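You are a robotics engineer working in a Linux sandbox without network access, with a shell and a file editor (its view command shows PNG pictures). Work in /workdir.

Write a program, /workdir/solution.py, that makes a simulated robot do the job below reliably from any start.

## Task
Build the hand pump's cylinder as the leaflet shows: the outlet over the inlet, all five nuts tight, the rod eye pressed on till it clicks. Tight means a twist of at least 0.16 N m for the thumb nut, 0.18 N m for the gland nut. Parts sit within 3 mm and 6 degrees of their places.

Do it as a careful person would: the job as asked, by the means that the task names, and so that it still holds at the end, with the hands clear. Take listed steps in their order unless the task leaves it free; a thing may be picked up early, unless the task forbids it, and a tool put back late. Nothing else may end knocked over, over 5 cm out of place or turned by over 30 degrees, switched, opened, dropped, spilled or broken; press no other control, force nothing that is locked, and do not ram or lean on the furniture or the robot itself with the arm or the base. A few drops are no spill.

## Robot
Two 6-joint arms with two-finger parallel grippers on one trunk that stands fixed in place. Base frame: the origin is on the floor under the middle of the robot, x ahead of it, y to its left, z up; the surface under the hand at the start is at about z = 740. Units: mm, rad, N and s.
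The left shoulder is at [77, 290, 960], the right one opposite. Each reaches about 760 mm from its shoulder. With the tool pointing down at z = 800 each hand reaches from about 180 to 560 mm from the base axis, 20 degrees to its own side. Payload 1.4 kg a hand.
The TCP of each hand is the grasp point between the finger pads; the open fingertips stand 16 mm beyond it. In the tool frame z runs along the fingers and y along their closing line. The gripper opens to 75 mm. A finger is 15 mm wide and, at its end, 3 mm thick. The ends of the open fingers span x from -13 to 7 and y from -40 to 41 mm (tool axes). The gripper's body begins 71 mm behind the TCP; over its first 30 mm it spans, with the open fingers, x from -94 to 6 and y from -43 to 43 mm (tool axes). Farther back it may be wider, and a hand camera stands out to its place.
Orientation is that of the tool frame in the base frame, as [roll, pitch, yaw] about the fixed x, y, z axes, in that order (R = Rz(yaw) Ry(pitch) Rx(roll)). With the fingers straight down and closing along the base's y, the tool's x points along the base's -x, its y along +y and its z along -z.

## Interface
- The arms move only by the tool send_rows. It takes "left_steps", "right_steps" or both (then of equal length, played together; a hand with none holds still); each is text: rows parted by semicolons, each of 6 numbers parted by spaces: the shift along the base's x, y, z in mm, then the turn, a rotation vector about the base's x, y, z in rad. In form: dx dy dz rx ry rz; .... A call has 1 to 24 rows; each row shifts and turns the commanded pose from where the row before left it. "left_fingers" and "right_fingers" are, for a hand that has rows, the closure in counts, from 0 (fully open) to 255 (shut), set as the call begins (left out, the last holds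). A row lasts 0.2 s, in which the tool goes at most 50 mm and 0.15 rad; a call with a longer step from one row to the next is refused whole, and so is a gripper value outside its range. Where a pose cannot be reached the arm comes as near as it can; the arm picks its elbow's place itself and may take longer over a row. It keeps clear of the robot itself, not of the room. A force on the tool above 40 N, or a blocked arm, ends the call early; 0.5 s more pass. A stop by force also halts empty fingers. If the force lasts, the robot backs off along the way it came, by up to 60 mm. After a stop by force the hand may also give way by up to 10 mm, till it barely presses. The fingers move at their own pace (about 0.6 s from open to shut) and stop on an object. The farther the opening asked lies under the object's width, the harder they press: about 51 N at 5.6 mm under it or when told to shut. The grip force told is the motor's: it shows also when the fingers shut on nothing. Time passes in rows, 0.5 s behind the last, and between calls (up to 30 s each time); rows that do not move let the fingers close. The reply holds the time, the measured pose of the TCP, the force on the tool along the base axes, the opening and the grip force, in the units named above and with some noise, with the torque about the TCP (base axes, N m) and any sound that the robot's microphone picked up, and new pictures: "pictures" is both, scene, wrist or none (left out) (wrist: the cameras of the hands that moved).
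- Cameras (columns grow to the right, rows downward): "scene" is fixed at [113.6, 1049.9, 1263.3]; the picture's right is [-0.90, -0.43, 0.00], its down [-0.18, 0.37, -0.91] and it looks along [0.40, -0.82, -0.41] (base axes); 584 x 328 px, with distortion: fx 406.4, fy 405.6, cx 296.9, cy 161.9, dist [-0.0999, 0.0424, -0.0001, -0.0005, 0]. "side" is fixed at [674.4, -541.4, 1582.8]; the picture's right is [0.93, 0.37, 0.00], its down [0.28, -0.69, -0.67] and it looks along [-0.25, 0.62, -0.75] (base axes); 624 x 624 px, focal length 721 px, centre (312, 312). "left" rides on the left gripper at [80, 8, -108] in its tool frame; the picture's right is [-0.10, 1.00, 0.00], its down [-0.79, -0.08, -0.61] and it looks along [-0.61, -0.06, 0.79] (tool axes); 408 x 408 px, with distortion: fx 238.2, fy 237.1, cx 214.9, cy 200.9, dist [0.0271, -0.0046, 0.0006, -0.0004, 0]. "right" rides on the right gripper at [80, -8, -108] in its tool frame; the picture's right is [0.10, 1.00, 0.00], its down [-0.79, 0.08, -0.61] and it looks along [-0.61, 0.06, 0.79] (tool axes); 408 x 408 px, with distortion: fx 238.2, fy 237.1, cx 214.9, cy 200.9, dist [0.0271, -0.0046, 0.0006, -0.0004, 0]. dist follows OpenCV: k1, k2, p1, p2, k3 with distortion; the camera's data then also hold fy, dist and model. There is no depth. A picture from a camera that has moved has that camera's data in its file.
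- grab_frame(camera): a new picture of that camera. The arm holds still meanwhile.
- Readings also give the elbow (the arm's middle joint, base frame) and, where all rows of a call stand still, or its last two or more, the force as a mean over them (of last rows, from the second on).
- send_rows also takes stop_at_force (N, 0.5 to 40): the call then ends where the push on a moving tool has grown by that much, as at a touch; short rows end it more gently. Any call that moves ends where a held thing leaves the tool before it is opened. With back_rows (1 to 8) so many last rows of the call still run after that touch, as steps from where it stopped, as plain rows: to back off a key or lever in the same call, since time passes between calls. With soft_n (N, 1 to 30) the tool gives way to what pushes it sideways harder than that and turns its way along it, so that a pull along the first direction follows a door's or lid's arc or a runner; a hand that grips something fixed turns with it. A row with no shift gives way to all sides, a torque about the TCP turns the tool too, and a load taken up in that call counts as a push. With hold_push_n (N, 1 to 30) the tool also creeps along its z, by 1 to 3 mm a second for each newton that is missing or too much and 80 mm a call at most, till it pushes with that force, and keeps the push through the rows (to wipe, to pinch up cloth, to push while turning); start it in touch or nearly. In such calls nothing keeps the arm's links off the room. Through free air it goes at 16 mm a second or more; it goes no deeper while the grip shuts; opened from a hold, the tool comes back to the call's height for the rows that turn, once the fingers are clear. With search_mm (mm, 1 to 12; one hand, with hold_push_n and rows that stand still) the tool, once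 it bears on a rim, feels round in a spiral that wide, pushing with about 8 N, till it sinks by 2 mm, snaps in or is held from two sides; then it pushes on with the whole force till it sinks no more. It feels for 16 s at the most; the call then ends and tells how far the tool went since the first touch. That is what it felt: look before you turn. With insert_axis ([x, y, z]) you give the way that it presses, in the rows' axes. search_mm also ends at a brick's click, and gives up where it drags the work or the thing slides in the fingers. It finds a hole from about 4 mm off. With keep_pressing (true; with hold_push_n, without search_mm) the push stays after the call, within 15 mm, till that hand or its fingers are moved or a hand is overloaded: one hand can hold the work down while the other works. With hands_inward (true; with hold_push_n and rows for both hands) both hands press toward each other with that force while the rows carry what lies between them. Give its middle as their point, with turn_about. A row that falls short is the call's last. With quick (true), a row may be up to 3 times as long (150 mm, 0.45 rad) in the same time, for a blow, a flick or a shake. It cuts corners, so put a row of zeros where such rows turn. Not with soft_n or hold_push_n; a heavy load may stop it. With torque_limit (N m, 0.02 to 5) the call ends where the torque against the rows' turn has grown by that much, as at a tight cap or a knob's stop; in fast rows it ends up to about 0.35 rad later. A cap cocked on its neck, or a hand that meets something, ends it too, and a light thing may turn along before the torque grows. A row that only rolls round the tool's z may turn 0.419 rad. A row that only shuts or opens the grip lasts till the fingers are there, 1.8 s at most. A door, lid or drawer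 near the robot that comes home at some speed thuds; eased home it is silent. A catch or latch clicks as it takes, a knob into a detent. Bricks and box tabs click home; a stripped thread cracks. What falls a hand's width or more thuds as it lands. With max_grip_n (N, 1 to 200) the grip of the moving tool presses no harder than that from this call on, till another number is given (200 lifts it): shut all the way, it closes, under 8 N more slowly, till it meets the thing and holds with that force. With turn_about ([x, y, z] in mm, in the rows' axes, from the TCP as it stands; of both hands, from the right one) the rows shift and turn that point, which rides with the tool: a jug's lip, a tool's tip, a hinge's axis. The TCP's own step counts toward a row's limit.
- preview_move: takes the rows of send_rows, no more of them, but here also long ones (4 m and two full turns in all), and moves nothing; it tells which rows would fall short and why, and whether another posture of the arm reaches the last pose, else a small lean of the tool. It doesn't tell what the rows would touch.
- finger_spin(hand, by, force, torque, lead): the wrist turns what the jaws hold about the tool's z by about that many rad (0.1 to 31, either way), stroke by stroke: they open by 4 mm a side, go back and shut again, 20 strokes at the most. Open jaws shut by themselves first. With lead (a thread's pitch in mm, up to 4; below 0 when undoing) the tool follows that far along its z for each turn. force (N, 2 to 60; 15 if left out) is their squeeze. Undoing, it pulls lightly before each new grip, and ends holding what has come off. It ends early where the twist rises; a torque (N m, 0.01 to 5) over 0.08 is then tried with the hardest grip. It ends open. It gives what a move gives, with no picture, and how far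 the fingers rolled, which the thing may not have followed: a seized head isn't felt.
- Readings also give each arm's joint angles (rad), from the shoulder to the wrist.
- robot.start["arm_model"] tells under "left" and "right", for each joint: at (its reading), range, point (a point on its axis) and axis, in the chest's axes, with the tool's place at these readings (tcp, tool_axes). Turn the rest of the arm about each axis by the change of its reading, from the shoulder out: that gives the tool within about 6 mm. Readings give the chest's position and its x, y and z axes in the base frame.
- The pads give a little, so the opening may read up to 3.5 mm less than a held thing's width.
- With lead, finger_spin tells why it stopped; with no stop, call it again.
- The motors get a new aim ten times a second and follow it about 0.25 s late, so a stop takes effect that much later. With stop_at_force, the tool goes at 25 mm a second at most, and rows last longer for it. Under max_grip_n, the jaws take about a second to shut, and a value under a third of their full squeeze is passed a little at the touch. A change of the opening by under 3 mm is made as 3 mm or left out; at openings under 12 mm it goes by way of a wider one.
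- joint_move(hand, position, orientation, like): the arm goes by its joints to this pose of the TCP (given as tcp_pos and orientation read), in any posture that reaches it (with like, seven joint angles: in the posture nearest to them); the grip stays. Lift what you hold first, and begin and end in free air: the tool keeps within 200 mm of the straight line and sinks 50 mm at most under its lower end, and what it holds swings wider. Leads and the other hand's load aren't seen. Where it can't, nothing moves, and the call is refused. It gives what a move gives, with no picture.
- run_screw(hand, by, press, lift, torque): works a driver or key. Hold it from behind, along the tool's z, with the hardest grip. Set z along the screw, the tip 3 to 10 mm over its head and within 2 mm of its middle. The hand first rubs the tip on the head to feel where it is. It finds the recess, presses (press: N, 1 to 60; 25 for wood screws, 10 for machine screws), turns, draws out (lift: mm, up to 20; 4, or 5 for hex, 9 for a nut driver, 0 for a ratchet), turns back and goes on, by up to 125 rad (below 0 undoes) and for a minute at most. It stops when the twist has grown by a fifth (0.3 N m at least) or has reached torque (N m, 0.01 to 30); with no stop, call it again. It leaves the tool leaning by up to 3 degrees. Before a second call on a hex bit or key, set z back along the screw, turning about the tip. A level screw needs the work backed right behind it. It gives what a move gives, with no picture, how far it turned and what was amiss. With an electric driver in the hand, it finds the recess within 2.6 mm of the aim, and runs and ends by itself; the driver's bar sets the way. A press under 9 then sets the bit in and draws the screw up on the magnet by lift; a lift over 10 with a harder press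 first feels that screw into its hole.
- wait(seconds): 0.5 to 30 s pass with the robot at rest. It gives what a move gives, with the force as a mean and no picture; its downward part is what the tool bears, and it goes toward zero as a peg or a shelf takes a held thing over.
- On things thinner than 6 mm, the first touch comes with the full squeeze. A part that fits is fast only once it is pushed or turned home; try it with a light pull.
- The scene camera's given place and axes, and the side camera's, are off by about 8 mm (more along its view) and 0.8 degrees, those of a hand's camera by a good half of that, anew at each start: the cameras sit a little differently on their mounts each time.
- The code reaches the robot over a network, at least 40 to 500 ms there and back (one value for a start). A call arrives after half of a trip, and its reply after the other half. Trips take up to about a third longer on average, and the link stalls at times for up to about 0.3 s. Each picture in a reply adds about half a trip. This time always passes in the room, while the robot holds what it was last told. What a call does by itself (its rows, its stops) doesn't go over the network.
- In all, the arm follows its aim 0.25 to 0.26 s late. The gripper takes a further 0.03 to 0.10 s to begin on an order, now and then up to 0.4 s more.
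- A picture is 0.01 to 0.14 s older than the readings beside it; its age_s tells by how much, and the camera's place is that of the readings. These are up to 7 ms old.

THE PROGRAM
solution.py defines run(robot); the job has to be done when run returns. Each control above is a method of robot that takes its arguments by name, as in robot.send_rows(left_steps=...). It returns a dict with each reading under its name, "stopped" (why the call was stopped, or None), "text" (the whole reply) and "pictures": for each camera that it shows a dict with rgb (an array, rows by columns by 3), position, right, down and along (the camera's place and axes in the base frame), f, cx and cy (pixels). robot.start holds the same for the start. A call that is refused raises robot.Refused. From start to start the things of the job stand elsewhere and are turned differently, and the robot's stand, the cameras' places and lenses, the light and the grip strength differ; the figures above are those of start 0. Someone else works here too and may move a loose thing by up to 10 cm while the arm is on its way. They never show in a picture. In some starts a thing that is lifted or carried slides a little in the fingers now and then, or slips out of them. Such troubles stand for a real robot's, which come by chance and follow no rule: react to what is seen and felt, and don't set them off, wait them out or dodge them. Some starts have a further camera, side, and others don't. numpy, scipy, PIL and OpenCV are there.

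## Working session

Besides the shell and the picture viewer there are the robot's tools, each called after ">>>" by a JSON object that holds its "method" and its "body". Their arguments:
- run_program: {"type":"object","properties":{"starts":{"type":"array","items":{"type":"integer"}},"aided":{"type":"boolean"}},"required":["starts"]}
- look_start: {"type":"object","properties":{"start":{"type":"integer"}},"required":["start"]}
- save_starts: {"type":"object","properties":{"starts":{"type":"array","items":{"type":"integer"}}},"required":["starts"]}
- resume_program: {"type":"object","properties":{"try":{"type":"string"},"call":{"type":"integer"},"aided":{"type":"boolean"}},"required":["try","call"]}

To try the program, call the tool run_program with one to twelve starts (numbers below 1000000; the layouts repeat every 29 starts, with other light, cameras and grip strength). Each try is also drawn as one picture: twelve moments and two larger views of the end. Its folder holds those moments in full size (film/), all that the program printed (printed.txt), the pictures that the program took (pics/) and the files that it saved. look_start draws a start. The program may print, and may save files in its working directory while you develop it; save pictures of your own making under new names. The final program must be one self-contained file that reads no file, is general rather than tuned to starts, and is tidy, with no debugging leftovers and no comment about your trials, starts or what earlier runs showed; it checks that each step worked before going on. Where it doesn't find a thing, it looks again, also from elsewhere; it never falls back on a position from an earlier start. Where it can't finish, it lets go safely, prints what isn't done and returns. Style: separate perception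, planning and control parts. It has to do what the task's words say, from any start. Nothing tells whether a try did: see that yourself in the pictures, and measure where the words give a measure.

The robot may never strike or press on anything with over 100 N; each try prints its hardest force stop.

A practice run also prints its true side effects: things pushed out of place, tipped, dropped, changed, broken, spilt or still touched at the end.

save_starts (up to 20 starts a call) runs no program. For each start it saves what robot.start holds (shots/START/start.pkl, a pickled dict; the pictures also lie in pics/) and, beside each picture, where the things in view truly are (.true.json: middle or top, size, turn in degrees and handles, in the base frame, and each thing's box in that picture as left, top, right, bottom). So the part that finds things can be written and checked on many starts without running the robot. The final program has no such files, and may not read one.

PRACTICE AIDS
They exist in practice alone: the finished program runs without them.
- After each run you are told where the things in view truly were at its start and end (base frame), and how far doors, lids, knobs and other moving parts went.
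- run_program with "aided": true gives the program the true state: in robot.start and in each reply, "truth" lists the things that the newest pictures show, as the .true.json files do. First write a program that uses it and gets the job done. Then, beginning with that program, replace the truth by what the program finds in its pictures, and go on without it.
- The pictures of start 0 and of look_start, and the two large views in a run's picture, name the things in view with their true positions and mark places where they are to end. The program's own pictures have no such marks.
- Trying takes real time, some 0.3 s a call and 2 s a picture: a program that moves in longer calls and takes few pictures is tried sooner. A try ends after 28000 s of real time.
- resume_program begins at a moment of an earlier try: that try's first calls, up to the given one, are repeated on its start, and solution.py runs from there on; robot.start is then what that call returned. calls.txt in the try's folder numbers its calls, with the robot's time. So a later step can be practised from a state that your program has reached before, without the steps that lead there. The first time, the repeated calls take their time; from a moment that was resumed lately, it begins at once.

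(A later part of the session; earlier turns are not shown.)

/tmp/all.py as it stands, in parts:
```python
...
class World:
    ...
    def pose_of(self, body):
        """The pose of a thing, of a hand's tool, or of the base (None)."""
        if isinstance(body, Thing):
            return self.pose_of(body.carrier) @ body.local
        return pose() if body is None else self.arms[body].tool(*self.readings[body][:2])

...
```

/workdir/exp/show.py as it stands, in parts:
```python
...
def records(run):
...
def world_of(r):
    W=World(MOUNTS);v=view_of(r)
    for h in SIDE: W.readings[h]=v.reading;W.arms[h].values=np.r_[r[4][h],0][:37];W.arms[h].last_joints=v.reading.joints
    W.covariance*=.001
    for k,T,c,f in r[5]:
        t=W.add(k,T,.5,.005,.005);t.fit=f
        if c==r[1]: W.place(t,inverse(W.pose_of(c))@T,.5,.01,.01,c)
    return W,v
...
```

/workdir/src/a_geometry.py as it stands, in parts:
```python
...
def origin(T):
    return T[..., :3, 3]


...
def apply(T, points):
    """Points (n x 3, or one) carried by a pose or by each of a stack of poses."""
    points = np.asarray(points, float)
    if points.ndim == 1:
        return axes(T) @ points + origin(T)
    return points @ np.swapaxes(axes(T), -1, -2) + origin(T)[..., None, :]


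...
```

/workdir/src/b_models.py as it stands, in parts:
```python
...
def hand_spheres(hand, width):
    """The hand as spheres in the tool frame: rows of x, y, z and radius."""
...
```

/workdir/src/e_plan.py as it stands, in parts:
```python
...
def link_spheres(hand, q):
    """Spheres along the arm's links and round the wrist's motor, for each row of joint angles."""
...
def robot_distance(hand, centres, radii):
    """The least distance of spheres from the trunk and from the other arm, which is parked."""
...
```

```bash
cd /workdir; cat src/c_estimate.py
```

```text
# ======================================================================================
# Perception: pictures, outlines laid on their edges, and the filter
# ======================================================================================

Reading = namedtuple("Reading", "joints slack width")  # slack: each joint's side of its backlash
Outline = namedtuple("Outline", "points directions")
Fit = namedtuple("Fit", "motion information pull quality count surprise")
DIRECTIONS = 12


def sample(image, pixels):
    pixels = pixels.astype(np.float32)
    return cv2.remap(image, pixels[..., 0], pixels[..., 1], cv2.INTER_LINEAR, borderMode=cv2.BORDER_REPLICATE)


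class View:
    """A hand camera's picture with the readings that go with it."""

    def __init__(self, hand, picture, reading):
        self.hand, self.reading, self.rgb = hand, reading, np.asarray(picture["rgb"])
        self.focal = np.array([picture["f"], picture.get("fy", picture["f"])])
        self.centre = np.array([picture["cx"], picture["cy"]])
        self.distortion = np.array(picture.get("dist", np.zeros(5)), float)
        self.size = np.array(self.rgb.shape[1::-1])
        self.smooth = cv2.GaussianBlur(self.rgb.astype(np.float32), (0, 0), 0.6)
        self.grain = float(np.median(self.contrast(self.smooth[:, 1:], self.smooth[:, :-1])))
        self._maps = None

    @staticmethod
    def contrast(a, b):
        return norm(a - b) / ((a + b).mean(-1) / 2 + 25)

    def strength(self, contrast):
        """From 0 for the picture's grain to 1 for a clear edge."""
        return np.clip((contrast - 1.5 * self.grain) / (0.07 + 1.5 * self.grain), 0, 1)

    def pixels(self, camera, points):
        local = (points - origin(camera)) @ axes(camera)
        depth = np.maximum(local[..., 2], 1)
        x, y = local[..., 0] / depth, local[..., 1] / depth
        r = np.minimum(x * x + y * y, 3)
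        k1, k2, p1, p2, k3 = self.distortion
        gain = 1 + r * (k1 + r * (k2 + r * k3))
        bent = np.stack([x * gain + 2 * p1 * x * y + p2 * (r + 2 * x * x),
                         y * gain + p1 * (r + 2 * y * y) + 2 * p2 * x * y], -1)
        return bent * self.focal + self.centre

    def on_plane(self, camera, pixels, z):
        """Where the rays of these pixels meet the level plane at height z."""
        matrix = np.array([[self.focal[0], 0, self.centre[0]], [0, self.focal[1], self.centre[1]], [0, 0, 1]])
        flat = cv2.undistortPoints(np.array(pixels, float).reshape(-1, 1, 2), matrix, self.distortion)[:, 0]
        rays = np.c_[flat, np.ones(len(flat))] @ axes(camera).T
        return origin(camera) + rays * ((z - camera[2, 3]) / np.minimum(rays[:, 2], -1e-3))[:, None]

    def past_hand(self, mount):
        """Which pixels the view's own hand leaves free."""
        free = np.ones(self.rgb.shape[:2], np.uint8)
        fingers = [(solid.corners + EY * self.reading.width / 2) * [1, side, 1]
                   for solid in FINGER_SOLIDS for side in (1, -1)]
        for corners in fingers + [PALM.corners]:
            cv2.fillConvexPoly(free, cv2.convexHull(self.pixels(mount, corners).astype(np.int32)), 0)
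        return ndimage.binary_erosion(free, iterations=5)

    def inside(self, pixels, border=4):
        return ((pixels > border) & (pixels < self.size - 1 - border)).all(-1)

    def projected(self, camera, outline):
        """An outline's pixels, and the normals to it in the picture."""
        pixels = self.pixels(camera, outline.points)
        along = unit(self.pixels(camera, outline.points + 0.1 * outline.directions) - pixels)
        return pixels, np.c_[along[:, 1], -along[:, 0]]

    def flow(self, camera, points, pivot):
        """How the points' pixels move with a small motion about the pivot: n x 2 x 6."""
        here = self.pixels(camera, points)
        shift = np.stack([(self.pixels(camera, points + 0.01 * e) - here) / 0.01 for e in np.eye(3)], -1)
        return np.concatenate([shift, -shift @ skew(points - pivot)], -1)

    def edge_maps(self):
        """For each direction of a normal, how well an edge with that normal passes each pixel."""
        if self._maps is None:
            image = cv2.GaussianBlur(self.smooth, (0, 0), 0.7)
            level = image.mean(2, keepdims=True) + 25
            gx, gy = (cv2.Sobel(image, -1, *order) / 6 / level for order in ((1, 0), (0, 1)))
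            angles = np.arange(DIRECTIONS) * np.pi / DIRECTIONS
            slopes = np.stack([norm(gx * np.cos(a) + gy * np.sin(a)) for a in angles])
            alignment = (slopes / (slopes.max(0) + 1e-6)) ** 4
            self._maps = (255 * self.strength(slopes) * alignment).astype(np.uint8)
        return self._maps

    def edge_evidence(self, pixels, normals):
        """From 0 to 1, how well an edge with each normal passes each pixel."""
        slot = np.round(np.arctan2(normals[..., 1], normals[..., 0]) / np.pi * DIRECTIONS).astype(int)
        at = np.clip(np.round(pixels).astype(int), 0, self.size - 1)
        return self.edge_maps()[slot % DIRECTIONS, at[..., 1], at[..., 0]] / 255

    def glint(self, pixels):
        """How clearly a small round highlight lies on one of these pixels."""
        grey = np.log(self.smooth.mean(2) + 25)
        xx, xy, yy = (ndimage.gaussian_filter(grey, 1.5, order) for order in ((0, 2), (1, 1), (2, 0)))
        return sample(-(xx + yy) / 2 - np.hypot((xx - yy) / 2, xy), pixels[None]).max()

    def nearest_edges(self, pixels, normals, reach):
        """For each pixel the offset along its normal to the likeliest edge, and that edge's strength."""
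        steps = np.arange(-reach - 1, reach + 1.01, 0.5)
        grid = pixels[:, None] + normals[:, None] * steps[:, None]
        along = np.c_[-normals[:, 1], normals[:, 0]][:, None]
        profile = sum(sample(self.smooth, grid + k * along) for k in (-1, 0, 1)) / 3
        slope = norm(profile[:, 2:] - profile[:, :-2])
        contrast = self.contrast(profile[:, 2:], profile[:, :-2])[:, 1:-1]
        peak = (slope[:, 1:-1] >= slope[:, :-2]) & (slope[:, 1:-1] > slope[:, 2:])
        merit = peak * np.minimum(contrast, 0.3) ** 0.7 * np.exp(-0.5 * (steps[2:-2] / (0.6 * reach)) ** 2)
        row, best = np.arange(len(pixels)), merit.argmax(1)
        a, b, c = (slope[row, best + k] for k in range(3))
        offset = steps[2:-2][best] + 0.25 * (a - c) / np.minimum(a - 2 * b + c, -1e-6)
        strength = self.strength(contrast[row, best]) * (merit[row, best] > 0)
        return np.where(strength > 0, offset, 0), strength


def bare_outline(view, camera, shapes, T, spacing):
    """The outline of shapes at a pose with nothing else in the way, a point every so many pixels."""
    eye = apply(inverse(T), origin(camera))
    pieces = [shape.edges(eye, max(norm(eye), 90) / view.focal[0] * spacing) for shape in shapes]
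    points, directions = joined(pieces)
    source = np.repeat(np.arange(len(pieces)), [len(piece[0]) for piece in pieces])
    shown = np.ones(len(points), bool)
    for k, shape in enumerate(shapes if len(shapes) > 1 else ()):
        shown &= (source == k) | ~shape.hides(points, eye, -0.4)
    return Outline(apply(T, points[shown]), directions[shown] @ axes(T).T)


def moved(outline, pivot, motion):
    R = turn(motion[3:])
    return Outline((outline.points - pivot) @ R.T + pivot + motion[:3], outline.directions @ R.T)


def coarse_motions(view, camera, outline, pivot, spread, count, budget=6000):
    """The best few motions of an outline on a grid that covers three sigmas of the spread."""
    every = 1 + len(outline.points) // 150
    outline = Outline(outline.points[::every], outline.directions[::every])
    pixels, normals = view.projected(camera, outline)
    values, vectors = np.linalg.eigh(spread)
    root = vectors * np.sqrt(np.maximum(values, 0))
    flow = view.flow(camera, outline.points, pivot) @ root
    across = (flow * normals[..., None]).sum(1)
    values, vectors = np.linalg.eigh(across.T @ across / len(across))
    sigma, cell = np.sqrt(np.maximum(values, 1e-9)), 0.9
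    while np.prod(2 * (3.2 * sigma // cell) + 1) > 2 * budget:
        cell *= 1.1
    ticks = [np.arange(-(3.2 * s // cell), 3.2 * s // cell + 1) * cell / s for s in sigma]
    grid = np.stack(np.meshgrid(*ticks), -1).reshape(-1, 6)
    grid = grid[norm(grid) < 3.6]
    shifts = (grid @ vectors.T @ flow.reshape(-1, 6).T).reshape(len(grid), -1, 2)
    score = view.edge_evidence(pixels + shifts, normals).mean(1) - 0.008 * (grid ** 2).sum(1)
    motions = []
    while len(motions) < count and np.isfinite(score.max()):
        best = score.argmax()
        motions.append(root @ vectors @ grid[best])
        score[norm((grid - grid[best]) * sigma) < 2.5 * cell] = -np.inf
    return motions


def refined(view, camera, outline, pivot, spread, motion):
    """Lays an outline on the nearest edges, starting from a motion; the spread is the prior."""
    prior = np.linalg.inv(spread + np.diag([1e-4] * 3 + [1e-9] * 3))
    for reach in (3.5, 2.5, 2.0, 1.5):
        here = moved(outline, pivot, motion)
        pixels, normals = view.projected(camera, here)
        offset, strength = view.nearest_edges(pixels, normals, reach)
        J = (view.flow(camera, here.points, pivot + motion[:3]) * normals[..., None]).sum(1)
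        step = np.zeros(6)
        for _ in range(4):
            weight = strength / (1 + ((offset - J @ step) / (0.3 * reach)) ** 2) / 0.6 ** 2
            information, pull = J.T @ (J * weight[:, None]), J.T @ (weight * (offset + J @ motion))
            step = np.linalg.solve(information + prior, pull) - motion
        motion = motion + step
    quality = np.mean(strength * np.exp(-0.5 * ((offset - J @ step) / 0.7) ** 2))
    return Fit(motion, information, pull, quality, len(offset), motion @ prior @ motion)


def variances(shift, tilt, spin):
    return np.diag(np.r_[shift * np.ones(3), tilt * np.ones(2), spin] ** 2)


def is_good(fit, kind):
    """Whether a fit shows its part; the clear barrel and the shiny ball have faint outlines."""
    least = {"barrel": 0.17, "ball": 0.3, None: 0.55}.get(kind, 0.38)
    return fit is not None and fit.surprise < 25 and fit.quality > least


class Calibration:
    """How an arm truly stands, given what its motors read."""

    BASE, OFFSET, LOCAL, BACKLASH, SAG, MOUNT = (slice(6 * k, 6 * k + 6) for k in range(6))
    STRETCH = 36  # how much of the base's error is lost as the elbow straightens
    PASSING = np.r_[LOCAL, STRETCH]  # these hold only near the present posture
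    MEAN = np.r_[np.zeros(4), -0.015, np.zeros(13), -0.0031, -0.0005, -0.0003, -0.0011, -0.0022, -0.0016,
                 0, 0.0006, 0.0002, 0.0065, 0.005, 0, np.zeros(7)]
    SIGMA = np.r_[10, 8, 5, 0.004, 0.01, 0.004, 0.012, 0.012, 0.012, 0.045, 0.035, 0.035,
                  np.full(6, 0.0016), np.full(6, 0.0008), 1e-5, 0.0006, 0.0006, 0.0025, 0.002, 1e-5,
                  6, 5, 6, 0.005, 0.005, 0.005, 0.8]

    def __init__(self, hand, slots, mount):
        self.hand, self.slots, self.nominal_mount = hand, slots, mount
        self.values = self.MEAN.copy()
        self.last_joints = np.zeros(6)

    def base(self):
        centre = pose(arm_base(self.hand))
        return nudged(centre, self.values[self.BASE]) @ inverse(centre)

    def mount(self):
        return nudged(self.nominal_mount, self.values[self.MOUNT])

    def offsets(self, q, slack):
        v = self.values
        return (v[self.OFFSET] + v[self.LOCAL] + v[self.BACKLASH] * slack
                + v[self.SAG] * gravity_torque(self.hand, q))

    def stretch_shift(self, q):
        return np.clip((1.15 - q[..., 2:3]) / 0.7, 0, 1) * self.values[:3] * [1, 1, 0]

    def tool(self, q, slack=0.0):
        """The tool's true pose at these readings."""
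        T = self.base() @ forward(self.hand, q + self.offsets(q, slack))
        return shifted(T, self.values[self.STRETCH] * self.stretch_shift(q))

    def joints(self, T):
        """The readings at which the tool truly has this pose, with the backlash at its middle."""
        T = inverse(self.base()) @ T
        shift = self.values[self.STRETCH] * self.stretch_shift(joints_for(self.hand, T))
        q = joints_for(self.hand, shifted(T, -shift))
        return q - self.offsets(q - self.values[self.OFFSET], 0.0)

    def nearest_joints(self, T, guess):
        """The readings within the limits that bring the tool nearest to a pose, its place first."""
        low, high = np.maximum(JOINT_LOW + 0.005, [-9, -9, 0.45, -9, -9, -9]), JOINT_HIGH - 0.005
        return least_squares(lambda q: motion_between(self.tool(q), T) * [1, 1, 1, 40, 40, 40],
                             np.clip(guess, low + 1e-4, high - 1e-4), bounds=(low, high), max_nfev=20).x

    def tool_gradient(self, reading):
        """How the tool's true pose changes with the values."""
        q = reading.joints
        J = jacobian(self.hand, q + self.offsets(q, reading.slack))
        return np.hstack([lever(origin(forward(self.hand, q)) - arm_base(self.hand)), J, J, J * reading.slack,
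                          J * gravity_torque(self.hand, q), np.zeros((6, 6)),
                          np.r_[self.stretch_shift(q), 0, 0, 0][:, None]])


class Thing:
    """A part with its pose in the frame of its carrier: a hand's name, another thing, or None."""

    def __init__(self, kind, slots):
        self.kind, self.slots, self.shapes, self.surface = kind, slots, SHAPES[kind], SURFACE[kind]
        self.carrier, self.local = None, pose()
        self.score, self.misses = 1.0, 0  # how sure its finding was; in how many views in a row it was not there


class World:
    """A Kalman filter over both arms' errors and the poses of all things."""

    ARM_SLOTS, MOST_THINGS = len(Calibration.MEAN), 20

    def __init__(self, mounts):
        self.arms = {hand: Calibration(hand, slice(i * self.ARM_SLOTS, (i + 1) * self.ARM_SLOTS), mounts[hand])
                     for i, hand in enumerate(SIDE)}
        self.things, self.readings = [], {}
        self.fixtures = []  # solids in the base frame that must not be touched
        self.table_room = np.zeros(GRID.shape[:2])  # each cell's distance from the table's edge
        self.pegs = []  # the places of the seals' rests on the board
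        self.covariance = np.zeros((2 * self.ARM_SLOTS + 6 * self.MOST_THINGS,) * 2)
        for arm in self.arms.values():
            self.forget(arm.slots, np.diag(arm.SIGMA ** 2))

    def forget(self, slots, covariance):
        self.covariance[slots, :] = self.covariance[:, slots] = 0
        self.covariance[slots, slots] = covariance

    def add(self, kind, T, shift, tilt, spin=0.0):
        used = {thing.slots.start for thing in self.things}
        start = next(s for s in range(2 * self.ARM_SLOTS, len(self.covariance), 6) if s not in used)
        self.things.append(Thing(kind, slice(start, start + 6)))
        self.place(self.things[-1], T, shift, tilt, spin)
        return self.things[-1]

    def remove(self, thing):
        self.things.remove(thing)

    def place(self, thing, T, shift, tilt, spin=0.0, carrier=None):
        """Sets a pose anew; the sigmas are along and about the carrier's axes."""
        thing.carrier, thing.local, thing.misses = carrier, T, 0
        self.forget(thing.slots, variances(shift, tilt, spin))

    def loosen(self, thing, shift, tilt=0.0, spin=0.0):
        self.covariance[thing.slots, thing.slots] += variances(shift, tilt, spin)

    def every(self, kind):
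        return [thing for thing in self.things if thing.kind == kind]

    def the(self, kind):
        return self.every(kind)[0]

    def held_by(self, hand):
        return [thing for thing in self.things if thing.carrier == hand]

    def loose(self):
        """The parts that lie about and are still to be built in."""
        return [thing for thing in self.held_by(None) if thing.kind not in ("board", "foot")]

    def missing(self):
        return [kind for kind in dict.fromkeys(PARTS) if len(self.every(kind)) < PARTS.count(kind)]

    def middle_of(self, thing):
        return apply(self.pose_of(thing), MIDDLE[thing.kind])

    def off_board(self, points):
        """How far points lie outside the board's outline; negative inside."""
        board = self.the("board").local
        return (abs(((points - origin(board)) @ axes(board))[..., :2]) - [115, 95]).max(-1)

    def room_at(self, points):
        return self.table_room[cell_of(points)]

    def rack(self):
        """Points that cover the rests of the seals on the board."""
        return np.vstack([np.zeros((0, 3))] + self.pegs)

    def shows(self, view, point):
        """Whether a point lies well within a view, with neither the hand nor a thing before it."""
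        camera, into = self.camera_of(view), inverse(self.arms[view.hand].tool(*view.reading[:2]))
        hidden = FingerPair(view.reading.width).hides(apply(into, point[None]), apply(into, origin(camera)), 10.0)[0]
        return view.inside(view.pixels(camera, point), 35) and not hidden and not self.screened(point, origin(camera))

    def screened(self, point, eye):
        """Whether something that is not at a point hides it from an eye."""
        start = point + 30 * unit(eye - point)
        for thing in self.things:
            into = inverse(self.pose_of(thing))
            if any(shape.hides(apply(into, start[None]), apply(into, eye), 4.0)[0] for shape in thing.shapes):
                return True
        return False

    def floor_under(self, points):
        return TABLE + BOARD_TOP * (self.off_board(points) < 0)

    def resting(self, kind, R, places):
        """The poses of a part, so turned, that lies on the table or the board with its middle over the places."""
        offsets = (SURFACE[kind] - MIDDLE[kind]) @ R.T
        height = (self.floor_under(places[..., None, :] + 0.9 * offsets) - offsets[:, 2]).max(-1)
        return pose(places * [1, 1, 0] + height[..., None] * EZ - R @ MIDDLE[kind], R)

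    def note(self, hand, reading):
        """Takes a new reading; what was learnt of an arm's local error fades as it moves on."""
        arm, self.readings[hand] = self.arms[hand], reading
        keep = np.exp(-0.05 - norm(reading.joints - arm.last_joints) / 0.8)
        local = np.arange(arm.slots.start, arm.slots.stop)[arm.PASSING]
        arm.last_joints = reading.joints
        arm.values[arm.PASSING] *= keep
        self.covariance[local, :] *= keep
        self.covariance[:, local] *= keep
        self.covariance[local, local] += (1 - keep ** 2) * arm.SIGMA[arm.PASSING] ** 2

    def pose_of(self, body):
        """The pose of a thing, of a hand's tool, or of the base (None)."""
        if isinstance(body, Thing):
            return self.pose_of(body.carrier) @ body.local
        return pose() if body is None else self.arms[body].tool(*self.readings[body][:2])

    def camera_of(self, view):
        arm = self.arms[view.hand]
        return arm.tool(*view.reading[:2]) @ arm.mount()

    def gradient(self, body, pivot):
        """How a body moves about the pivot with the filter's state."""
        G = np.zeros((6, len(self.covariance)))
        if isinstance(body, Thing):
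            G = self.gradient(body.carrier, pivot)
            into_base = np.kron(np.eye(2), axes(self.pose_of(body.carrier)))
            G[:, body.slots] += lever(pivot - origin(self.pose_of(body))) @ into_base
        elif body is not None:
            arm = self.arms[body]
            G[:, arm.slots] = lever(pivot - origin(self.pose_of(body))) @ arm.tool_gradient(self.readings[body])
        return G

    def gradient_in_view(self, view, body, pivot):
        """The same, as the view's camera sees it."""
        arm, G = self.arms[view.hand], self.gradient(body, pivot) - self.gradient(view.hand, pivot)
        into_base = np.kron(np.eye(2), axes(self.pose_of(view.hand)))
        G[:, arm.slots][:, arm.MOUNT] -= lever(pivot - origin(self.camera_of(view))) @ into_base
        return G

    def outline(self, view, shapes, T, own=None, spacing=3.5):
        """The outline of shapes at a pose, without what the fingers or other things hide."""
        camera, tool = self.camera_of(view), self.arms[view.hand].tool(*view.reading[:2])
        points, directions = bare_outline(view, camera, shapes, T, spacing)
        shown = view.inside(view.pixels(camera, points))
        points, directions = points[shown], directions[shown]
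        screens = [(thing.shapes, self.pose_of(thing), 0.8 if thing.carrier == view.hand else -0.8)
                   for thing in self.things if thing is not own]
        screens.append(([FingerPair(view.reading.width)], tool, 0.3 if own in self.held_by(view.hand) else 1.5))
        for screen, frame, grow in screens if own != view.hand else screens[:-1]:
            into = inverse(frame)
            for shape in screen if len(points) else ():
                shown = ~shape.hides(apply(into, points), apply(into, origin(camera)), grow)
                points, directions = points[shown], directions[shown]
        return Outline(points, directions)

    def match(self, view, shapes, T, spread, own=None, tries=2):
        """The best fit of shapes near a pose, or None if too little of them is in sight."""
        camera, outline = self.camera_of(view), self.outline(view, shapes, T, own)
        if len(outline.points) < 10:
            return None
        fits = []
        for motion in coarse_motions(view, camera, outline, origin(T), spread, tries):
            if norm(motion[:3]) + 50 * norm(motion[3:]) > 3:
                there = self.outline(view, shapes, nudged(T, motion), own)
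                outline = moved(there, origin(T) + motion[:3], -motion)
            if len(outline.points) >= 10:
                fits.append(refined(view, camera, outline, origin(T), spread, motion))
        return max(fits, key=lambda fit: fit.quality - 0.006 * fit.surprise, default=None)

    def correct(self, G, information, pull):
        """The filter's update for a measurement of G times the state's error."""
        cross = self.covariance @ G.T
        gain = cross @ np.linalg.inv(np.eye(len(G)) + information @ G @ cross)
        self.covariance -= gain @ information @ cross.T
        self.covariance = (self.covariance + self.covariance.T) / 2
        change = gain @ pull
        for arm in self.arms.values():
            arm.values += change[arm.slots]
        for thing in self.things:
            thing.local = nudged(thing.local, change[thing.slots])

    def spread(self, view, body):
        """How a body in a view moves with the filter's state, and how finely any picture can place it."""
        size = np.ptp(body.surface, axis=0).max() / 2 if isinstance(body, Thing) else 200.0
        pivot = origin(self.pose_of(body))
        sight = pivot - origin(self.camera_of(view))
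        pixel = norm(sight) / view.focal[0]
        blur = np.diag([(0.1 + 0.15 * pixel) ** 2] * 3 + [(0.002 + 0.3 * pixel / size) ** 2] * 3)
        blur[:3, :3] += np.outer(sight, sight) * (0.3 * pixel / size) ** 2
        return self.gradient_in_view(view, body, pivot), blur

    def measure(self, view, body):
        """Fits a thing (or the hand's own fingers) in a view, and learns from a good fit."""
        shapes, kind = (body.shapes, body.kind) if isinstance(body, Thing) else ([FingerPair(view.reading.width)], None)
        G, blur = self.spread(view, body)
        fit = self.match(view, shapes, self.pose_of(body), G @ self.covariance @ G.T + blur, body)
        if is_good(fit, kind):
            damping = np.linalg.inv(np.eye(6) + fit.information @ blur)
            self.correct(G, damping @ fit.information, damping @ fit.pull)
        return fit

    def follow(self, view, thing, shift, tilt, spin):
        """Seeks a thing more widely; if it fits clearly better elsewhere, it has slid or been pushed there."""
        T, carrier = self.pose_of(thing), self.pose_of(thing.carrier)
        G, blur = self.spread(view, thing)
        spread, into_base = G @ self.covariance @ G.T + blur, np.kron(np.eye(2), axes(carrier))
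        near = self.match(view, thing.shapes, T, spread, thing)
        if near and not (near.quality > 0.72 and near.surprise < 12):
            wide = self.match(view, thing.shapes, T, spread + into_base @ variances(shift, tilt, spin) @ into_base.T, thing, 4)
            if is_good(wide, thing.kind) and wide.count > 0.7 * near.count and (
                    wide.quality > near.quality + 0.12 - 0.003 * near.surprise + 1.5 / wide.count):
                log("   moved", thing.kind, wide.motion, near.quality, near.surprise, wide.quality)
                thing.local = inverse(carrier) @ nudged(T, wide.motion)
                self.loosen(thing, *(np.multiply(sigma, 0.5) for sigma in (shift, tilt, spin)))

    def choose(self, view, thing, poses, shift, tilt):
        """Sets a thing to the best fit near any of these poses on its carrier, if one is good."""
        carrier, before = self.pose_of(thing.carrier), thing.local
        self.place(thing, before, shift, tilt, carrier=thing.carrier)
        G, blur = self.spread(view, thing)
        fits = [(self.match(view, thing.shapes, carrier @ T, G @ self.covariance @ G.T + blur, thing, 1), T)
                for T in poses]
        fits = [(fit, T) for fit, T in fits if is_good(fit, thing.kind)]
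        if fits:
            fit, T = max(fits, key=lambda pair: pair[0].quality - 0.004 * pair[0].surprise)
            thing.local = inverse(carrier) @ nudged(carrier @ T, fit.motion)
            log("   chose", fit.quality, fit.surprise, origin(thing.local), np.degrees(tilt_of(thing.local)), thing.local[:2, 2])

    def observe(self, view):
        """Learns from all things in a view, the large and near ones first; gives their fits."""
        self.note(view.hand, view.reading)
        if not self.held_by(view.hand):
            self.measure(view, view.hand)
        camera, fits = self.camera_of(view), {}
        distance = {thing: norm(self.middle_of(thing) - origin(camera))
                    for thing in self.things if thing.kind != "lump"}
        for thing in sorted(distance, key=lambda thing: distance[thing] / np.ptp(thing.surface, axis=0).max()):
            if thing.carrier == view.hand and view.inside(view.pixels(camera, origin(self.pose_of(thing))), 15):
                swings = thing.kind == "barrel seal"  # it is held by its wall
                self.follow(view, thing, [2.5, 0.3 + 0.3 * swings, 2.5 + 1.5 * swings], [0.01 + 0.1 * swings, 0.1], 0.01)
            elif thing.kind == "foot" and distance[thing] < 350:
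                self.follow(view, thing, [3, 3, 0], 0, 0.06)
            if distance[thing] < 200 + 6 * np.ptp(thing.surface, axis=0).max():
                fit = fits[thing] = self.measure(view, thing)
                if fit and fit.count > 25:
                    thing.misses = thing.misses + 1 if fit.quality < 0.15 else 0
        return fits
```

```bash
cd /workdir/exp; export OMP_NUM_THREADS=1; cat > q8.py <<'E'
from show import *
run=sys.argv[1]
for r in records(run):
    if int(sys.argv[2])<=r[0]<=int(sys.argv[3]):
        W,v=world_of(r);q=v.reading.joints;T=W.pose_of(v.hand)
        c,rad=link_spheres(v.hand,q);sp=hand_spheres(v.hand,round(v.reading.width));C=np.vstack([apply(T,sp[:,:3]),c]);Rr=np.r_[sp[:,3],rad]
        print(r[0],v.hand,q,origin(T).round(),T[:3,2],T[:3,0],round(robot_distance(v.hand,C,Rr)),'base',r[4][v.hand][:3],(r[4][v.hand][3:12]*1000).round(),r[4][v.hand][30:33])
E
python q8.py 037_start11 54 61; python q8.py 037_start19 151 157; python q8.py 037_start19 0 40 | awk 'NR%2==1' | sed 's/\] \[.*base/] base/'
```

```text
55 right [-0.17  0.96  1.36  0.33  1.08  1.6 ] [ 624. -284.  822.] [ 0.53  0.38 -0.76] [-0.08  0.91  0.4 ] 153 base [-7.02 -1.47  1.74] [ -4. -12.  -0.  -5.   5.  -7. -37.  -8. -34.] [-1.39 11.51  2.17]
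56 right [0.19 1.   0.95 0.83 1.97 1.54] [ 632. -215.  842.] [ 0.42 -0.31 -0.85] [-0.09  0.92 -0.38] 153 base [-7.05 -1.55  1.56] [ -3. -13.  -0.  -5.   5.  -7. -37.  -8. -34.] [-1.39 11.51  2.15]
58 left [ 0.62  0.14  2.3   0.69  1.17 -0.11] [206. 124. 847.] [-0.25 -0.34 -0.91] [-0.79  0.61 -0.01] 5 base [ 7.91  2.16 -0.41] [  3. -18.   2. -12.   7.   0.  18. -45.  59.] [ 2.14  3.65 -5.83]
60 left [ 0.62  0.14  2.3   0.69  1.17 -0.11] [205. 125. 846.] [-0.25 -0.34 -0.91] [-0.79  0.61 -0.01] 5 base [ 7.93  2.17 -0.37] [  3. -18.   2. -12.   8.   1.  18. -45.  59.] [ 2.14  3.67 -5.83]
152 left [ 0.56 -0.14  2.08  1.33  1.91  1.25] [217. 226. 952.] [ 0.05  0.38 -0.92] [-0.78 -0.56 -0.28] 51 base [-3.62  3.98 -0.58] [-3. -9. -1.  8.  3. -7. 54. 25.  6.] [-4.6  -2.8   1.17]
153 left [ 0.12 -0.43  2.28  1.24  1.55 -0.81] [190. 319. 951.] [ 0.  0. -1.] [-0.6  0.8  0. ] 5 base [-3.62  3.98 -0.57] [-3. -9. -1.  8.  3. -7. 54. 25.  6.] [-4.6  -2.8   1.17]
154 left [ 0.47 -0.57  2.35  1.15  1.54 -0.19] [170. 253. 947.] [ 0.13 -0.08 -0.99] [-0.78  0.61 -0.15] 27 base [-2.84  4.61 -0.61] [-3. -9. -1.  9.  4. -7. 55. 25.  6.] [-4.6  -2.8   1.17]
156 left [ 0.47 -0.57  2.35  1.15  1.54 -0.18] [171. 253. 947.] [ 0.14 -0.08 -0.99] [-0.78  0.6  -0.16] 28 base [-2.84  4.64 -0.55] [-3. -9. -1.  9.  4. -7. 55. 25.  6.] [-4.6  -2.79  1.17]
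157 left [ 1.17  0.34  1.5   1.39  1.57 -0.74] [200.  45. 969.] [-0.03  0.14 -0.99] [0.33 0.94 0.12] 42 base [-2.79  4.62 -0.56] [-3. -9. -1.  9.  4. -7. 55. 25.  6.] [-4.6  -2.79  1.16]
0 left [0.47 0.14 1.71 1.29 1.58 0.46] base [0. 0. 0.] [  0. -15.   0.   0.   0.   0.   0.   0.   0.] [-4.42 -2.96  1.39]
2 left [ 0.95  0.48  1.33  1.39  1.55 -0.01] base [0. 0. 0.] [  0. -15.   0.   0.   0.   0.   0.   0.   0.] [-4.5  -2.89  1.31]
4 left [ 0.97  0.56  1.14  1.14  1.57 -0.19] base [0. 0. 0.] [  0. -15.   0.   0.   0.   0.   0.   0.   0.] [-4.59 -2.68  1.3 ]
6 left [0.26 0.51 1.23 1.11 1.55 0.27] base [0. 0. 0.] [  0. -15.   0.   0.   0.   0.   0.   0.   0.] [-4.6  -2.63  1.3 ]
8 left [0.34 0.08 1.73 1.04 1.56 0.  ] base [0. 0. 0.] [  0. -15.   0.   0.   0.   0.   0.   0.   0.] [-4.61 -2.61  1.26]
10 left [-0.12  0.14  1.71  1.34  1.59  0.88] base [0. 0. 0.] [  0. -15.   0.   0.   0.   0.   0.   0.   0.] [-4.58 -2.61  1.29]
12 left [-0.65 -0.06  1.87  1.25  1.57  0.26] base [0. 0. 0.] [  0. -15.   0.   0.   0.   0.   0.   0.   0.] [-4.58 -2.68  1.27]
15 right [0.95 0.12 1.68 1.05 1.57 0.  ] base [0. 0. 0.] [  0. -15.   0.   0.   0.   0.   0.   0.   0.] [ 3.32 -1.17 -5.85]
17 right [0.65 0.62 1.06 1.17 1.56 0.  ] base [0. 0. 0.] [  0. -15.   0.   0.   0.   0.   0.   0.   0.] [ 3.3  -1.28 -5.89]
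19 right [ 0.73  0.28  1.59  1.36  1.7  -0.82] base [0. 0. 0.] [  0. -15.   0.   0.   0.   0.   0.   0.   0.] [ 3.27 -1.34 -5.91]
21 right [0.17 0.43 1.48 1.39 1.37 0.  ] base [0. 0. 0.] [  0. -15.   0.   0.   0.   0.   0.   0.   0.] [ 3.29 -1.33 -5.93]
23 right [-0.25 -0.1   1.9   1.1   1.57  0.01] base [0. 0. 0.] [  0. -15.   0.   0.   0.   0.   0.   0.   0.] [ 3.27 -1.28 -5.95]
26 left [ 0.55  0.48  1.35  0.85  1.53 -0.01] base [-5.27  1.76  1.73] [  2. -10.  -1.   7.   0.  -1.  53.  26.   5.] [-4.59 -2.66  1.27]
28 left [-0.45  0.72  0.97  0.79  1.53  1.16] base [-3.8   2.05 -0.33] [-0. -9. -1.  6.  0. -3. 53. 23.  4.] [-4.61 -2.85  1.22]
32 right [0.69 0.22 1.81 0.49 1.06 0.68] base [ 8.07 -2.53 -2.43] [ -9. -13.   0.   0.   4.   2.  95. -23.  34.] [ 3.32 -1.23 -5.94]
35 left [0.68 0.18 1.75 0.91 2.06 0.27] base [-4.49  1.48 -0.34] [ -1. -10.  -1.   6.   0.  -2.  53.  24.   5.] [-4.61 -2.82  1.22]
37 left [0.7  0.36 1.51 1.23 1.54 1.52] base [-3.92  3.59  0.16] [ -2. -11.  -1.   8.   3.  -3.  51.  24.   6.] [-4.6  -2.91  1.21]
40 left [ 0.71  0.66  1.22  0.85  1.98 -1.56] base [-3.72  3.81  0.09] [ -2. -10.  -1.   8.   3.  -3.  52.  24.   6.] [-4.61 -2.83  1.18]
```

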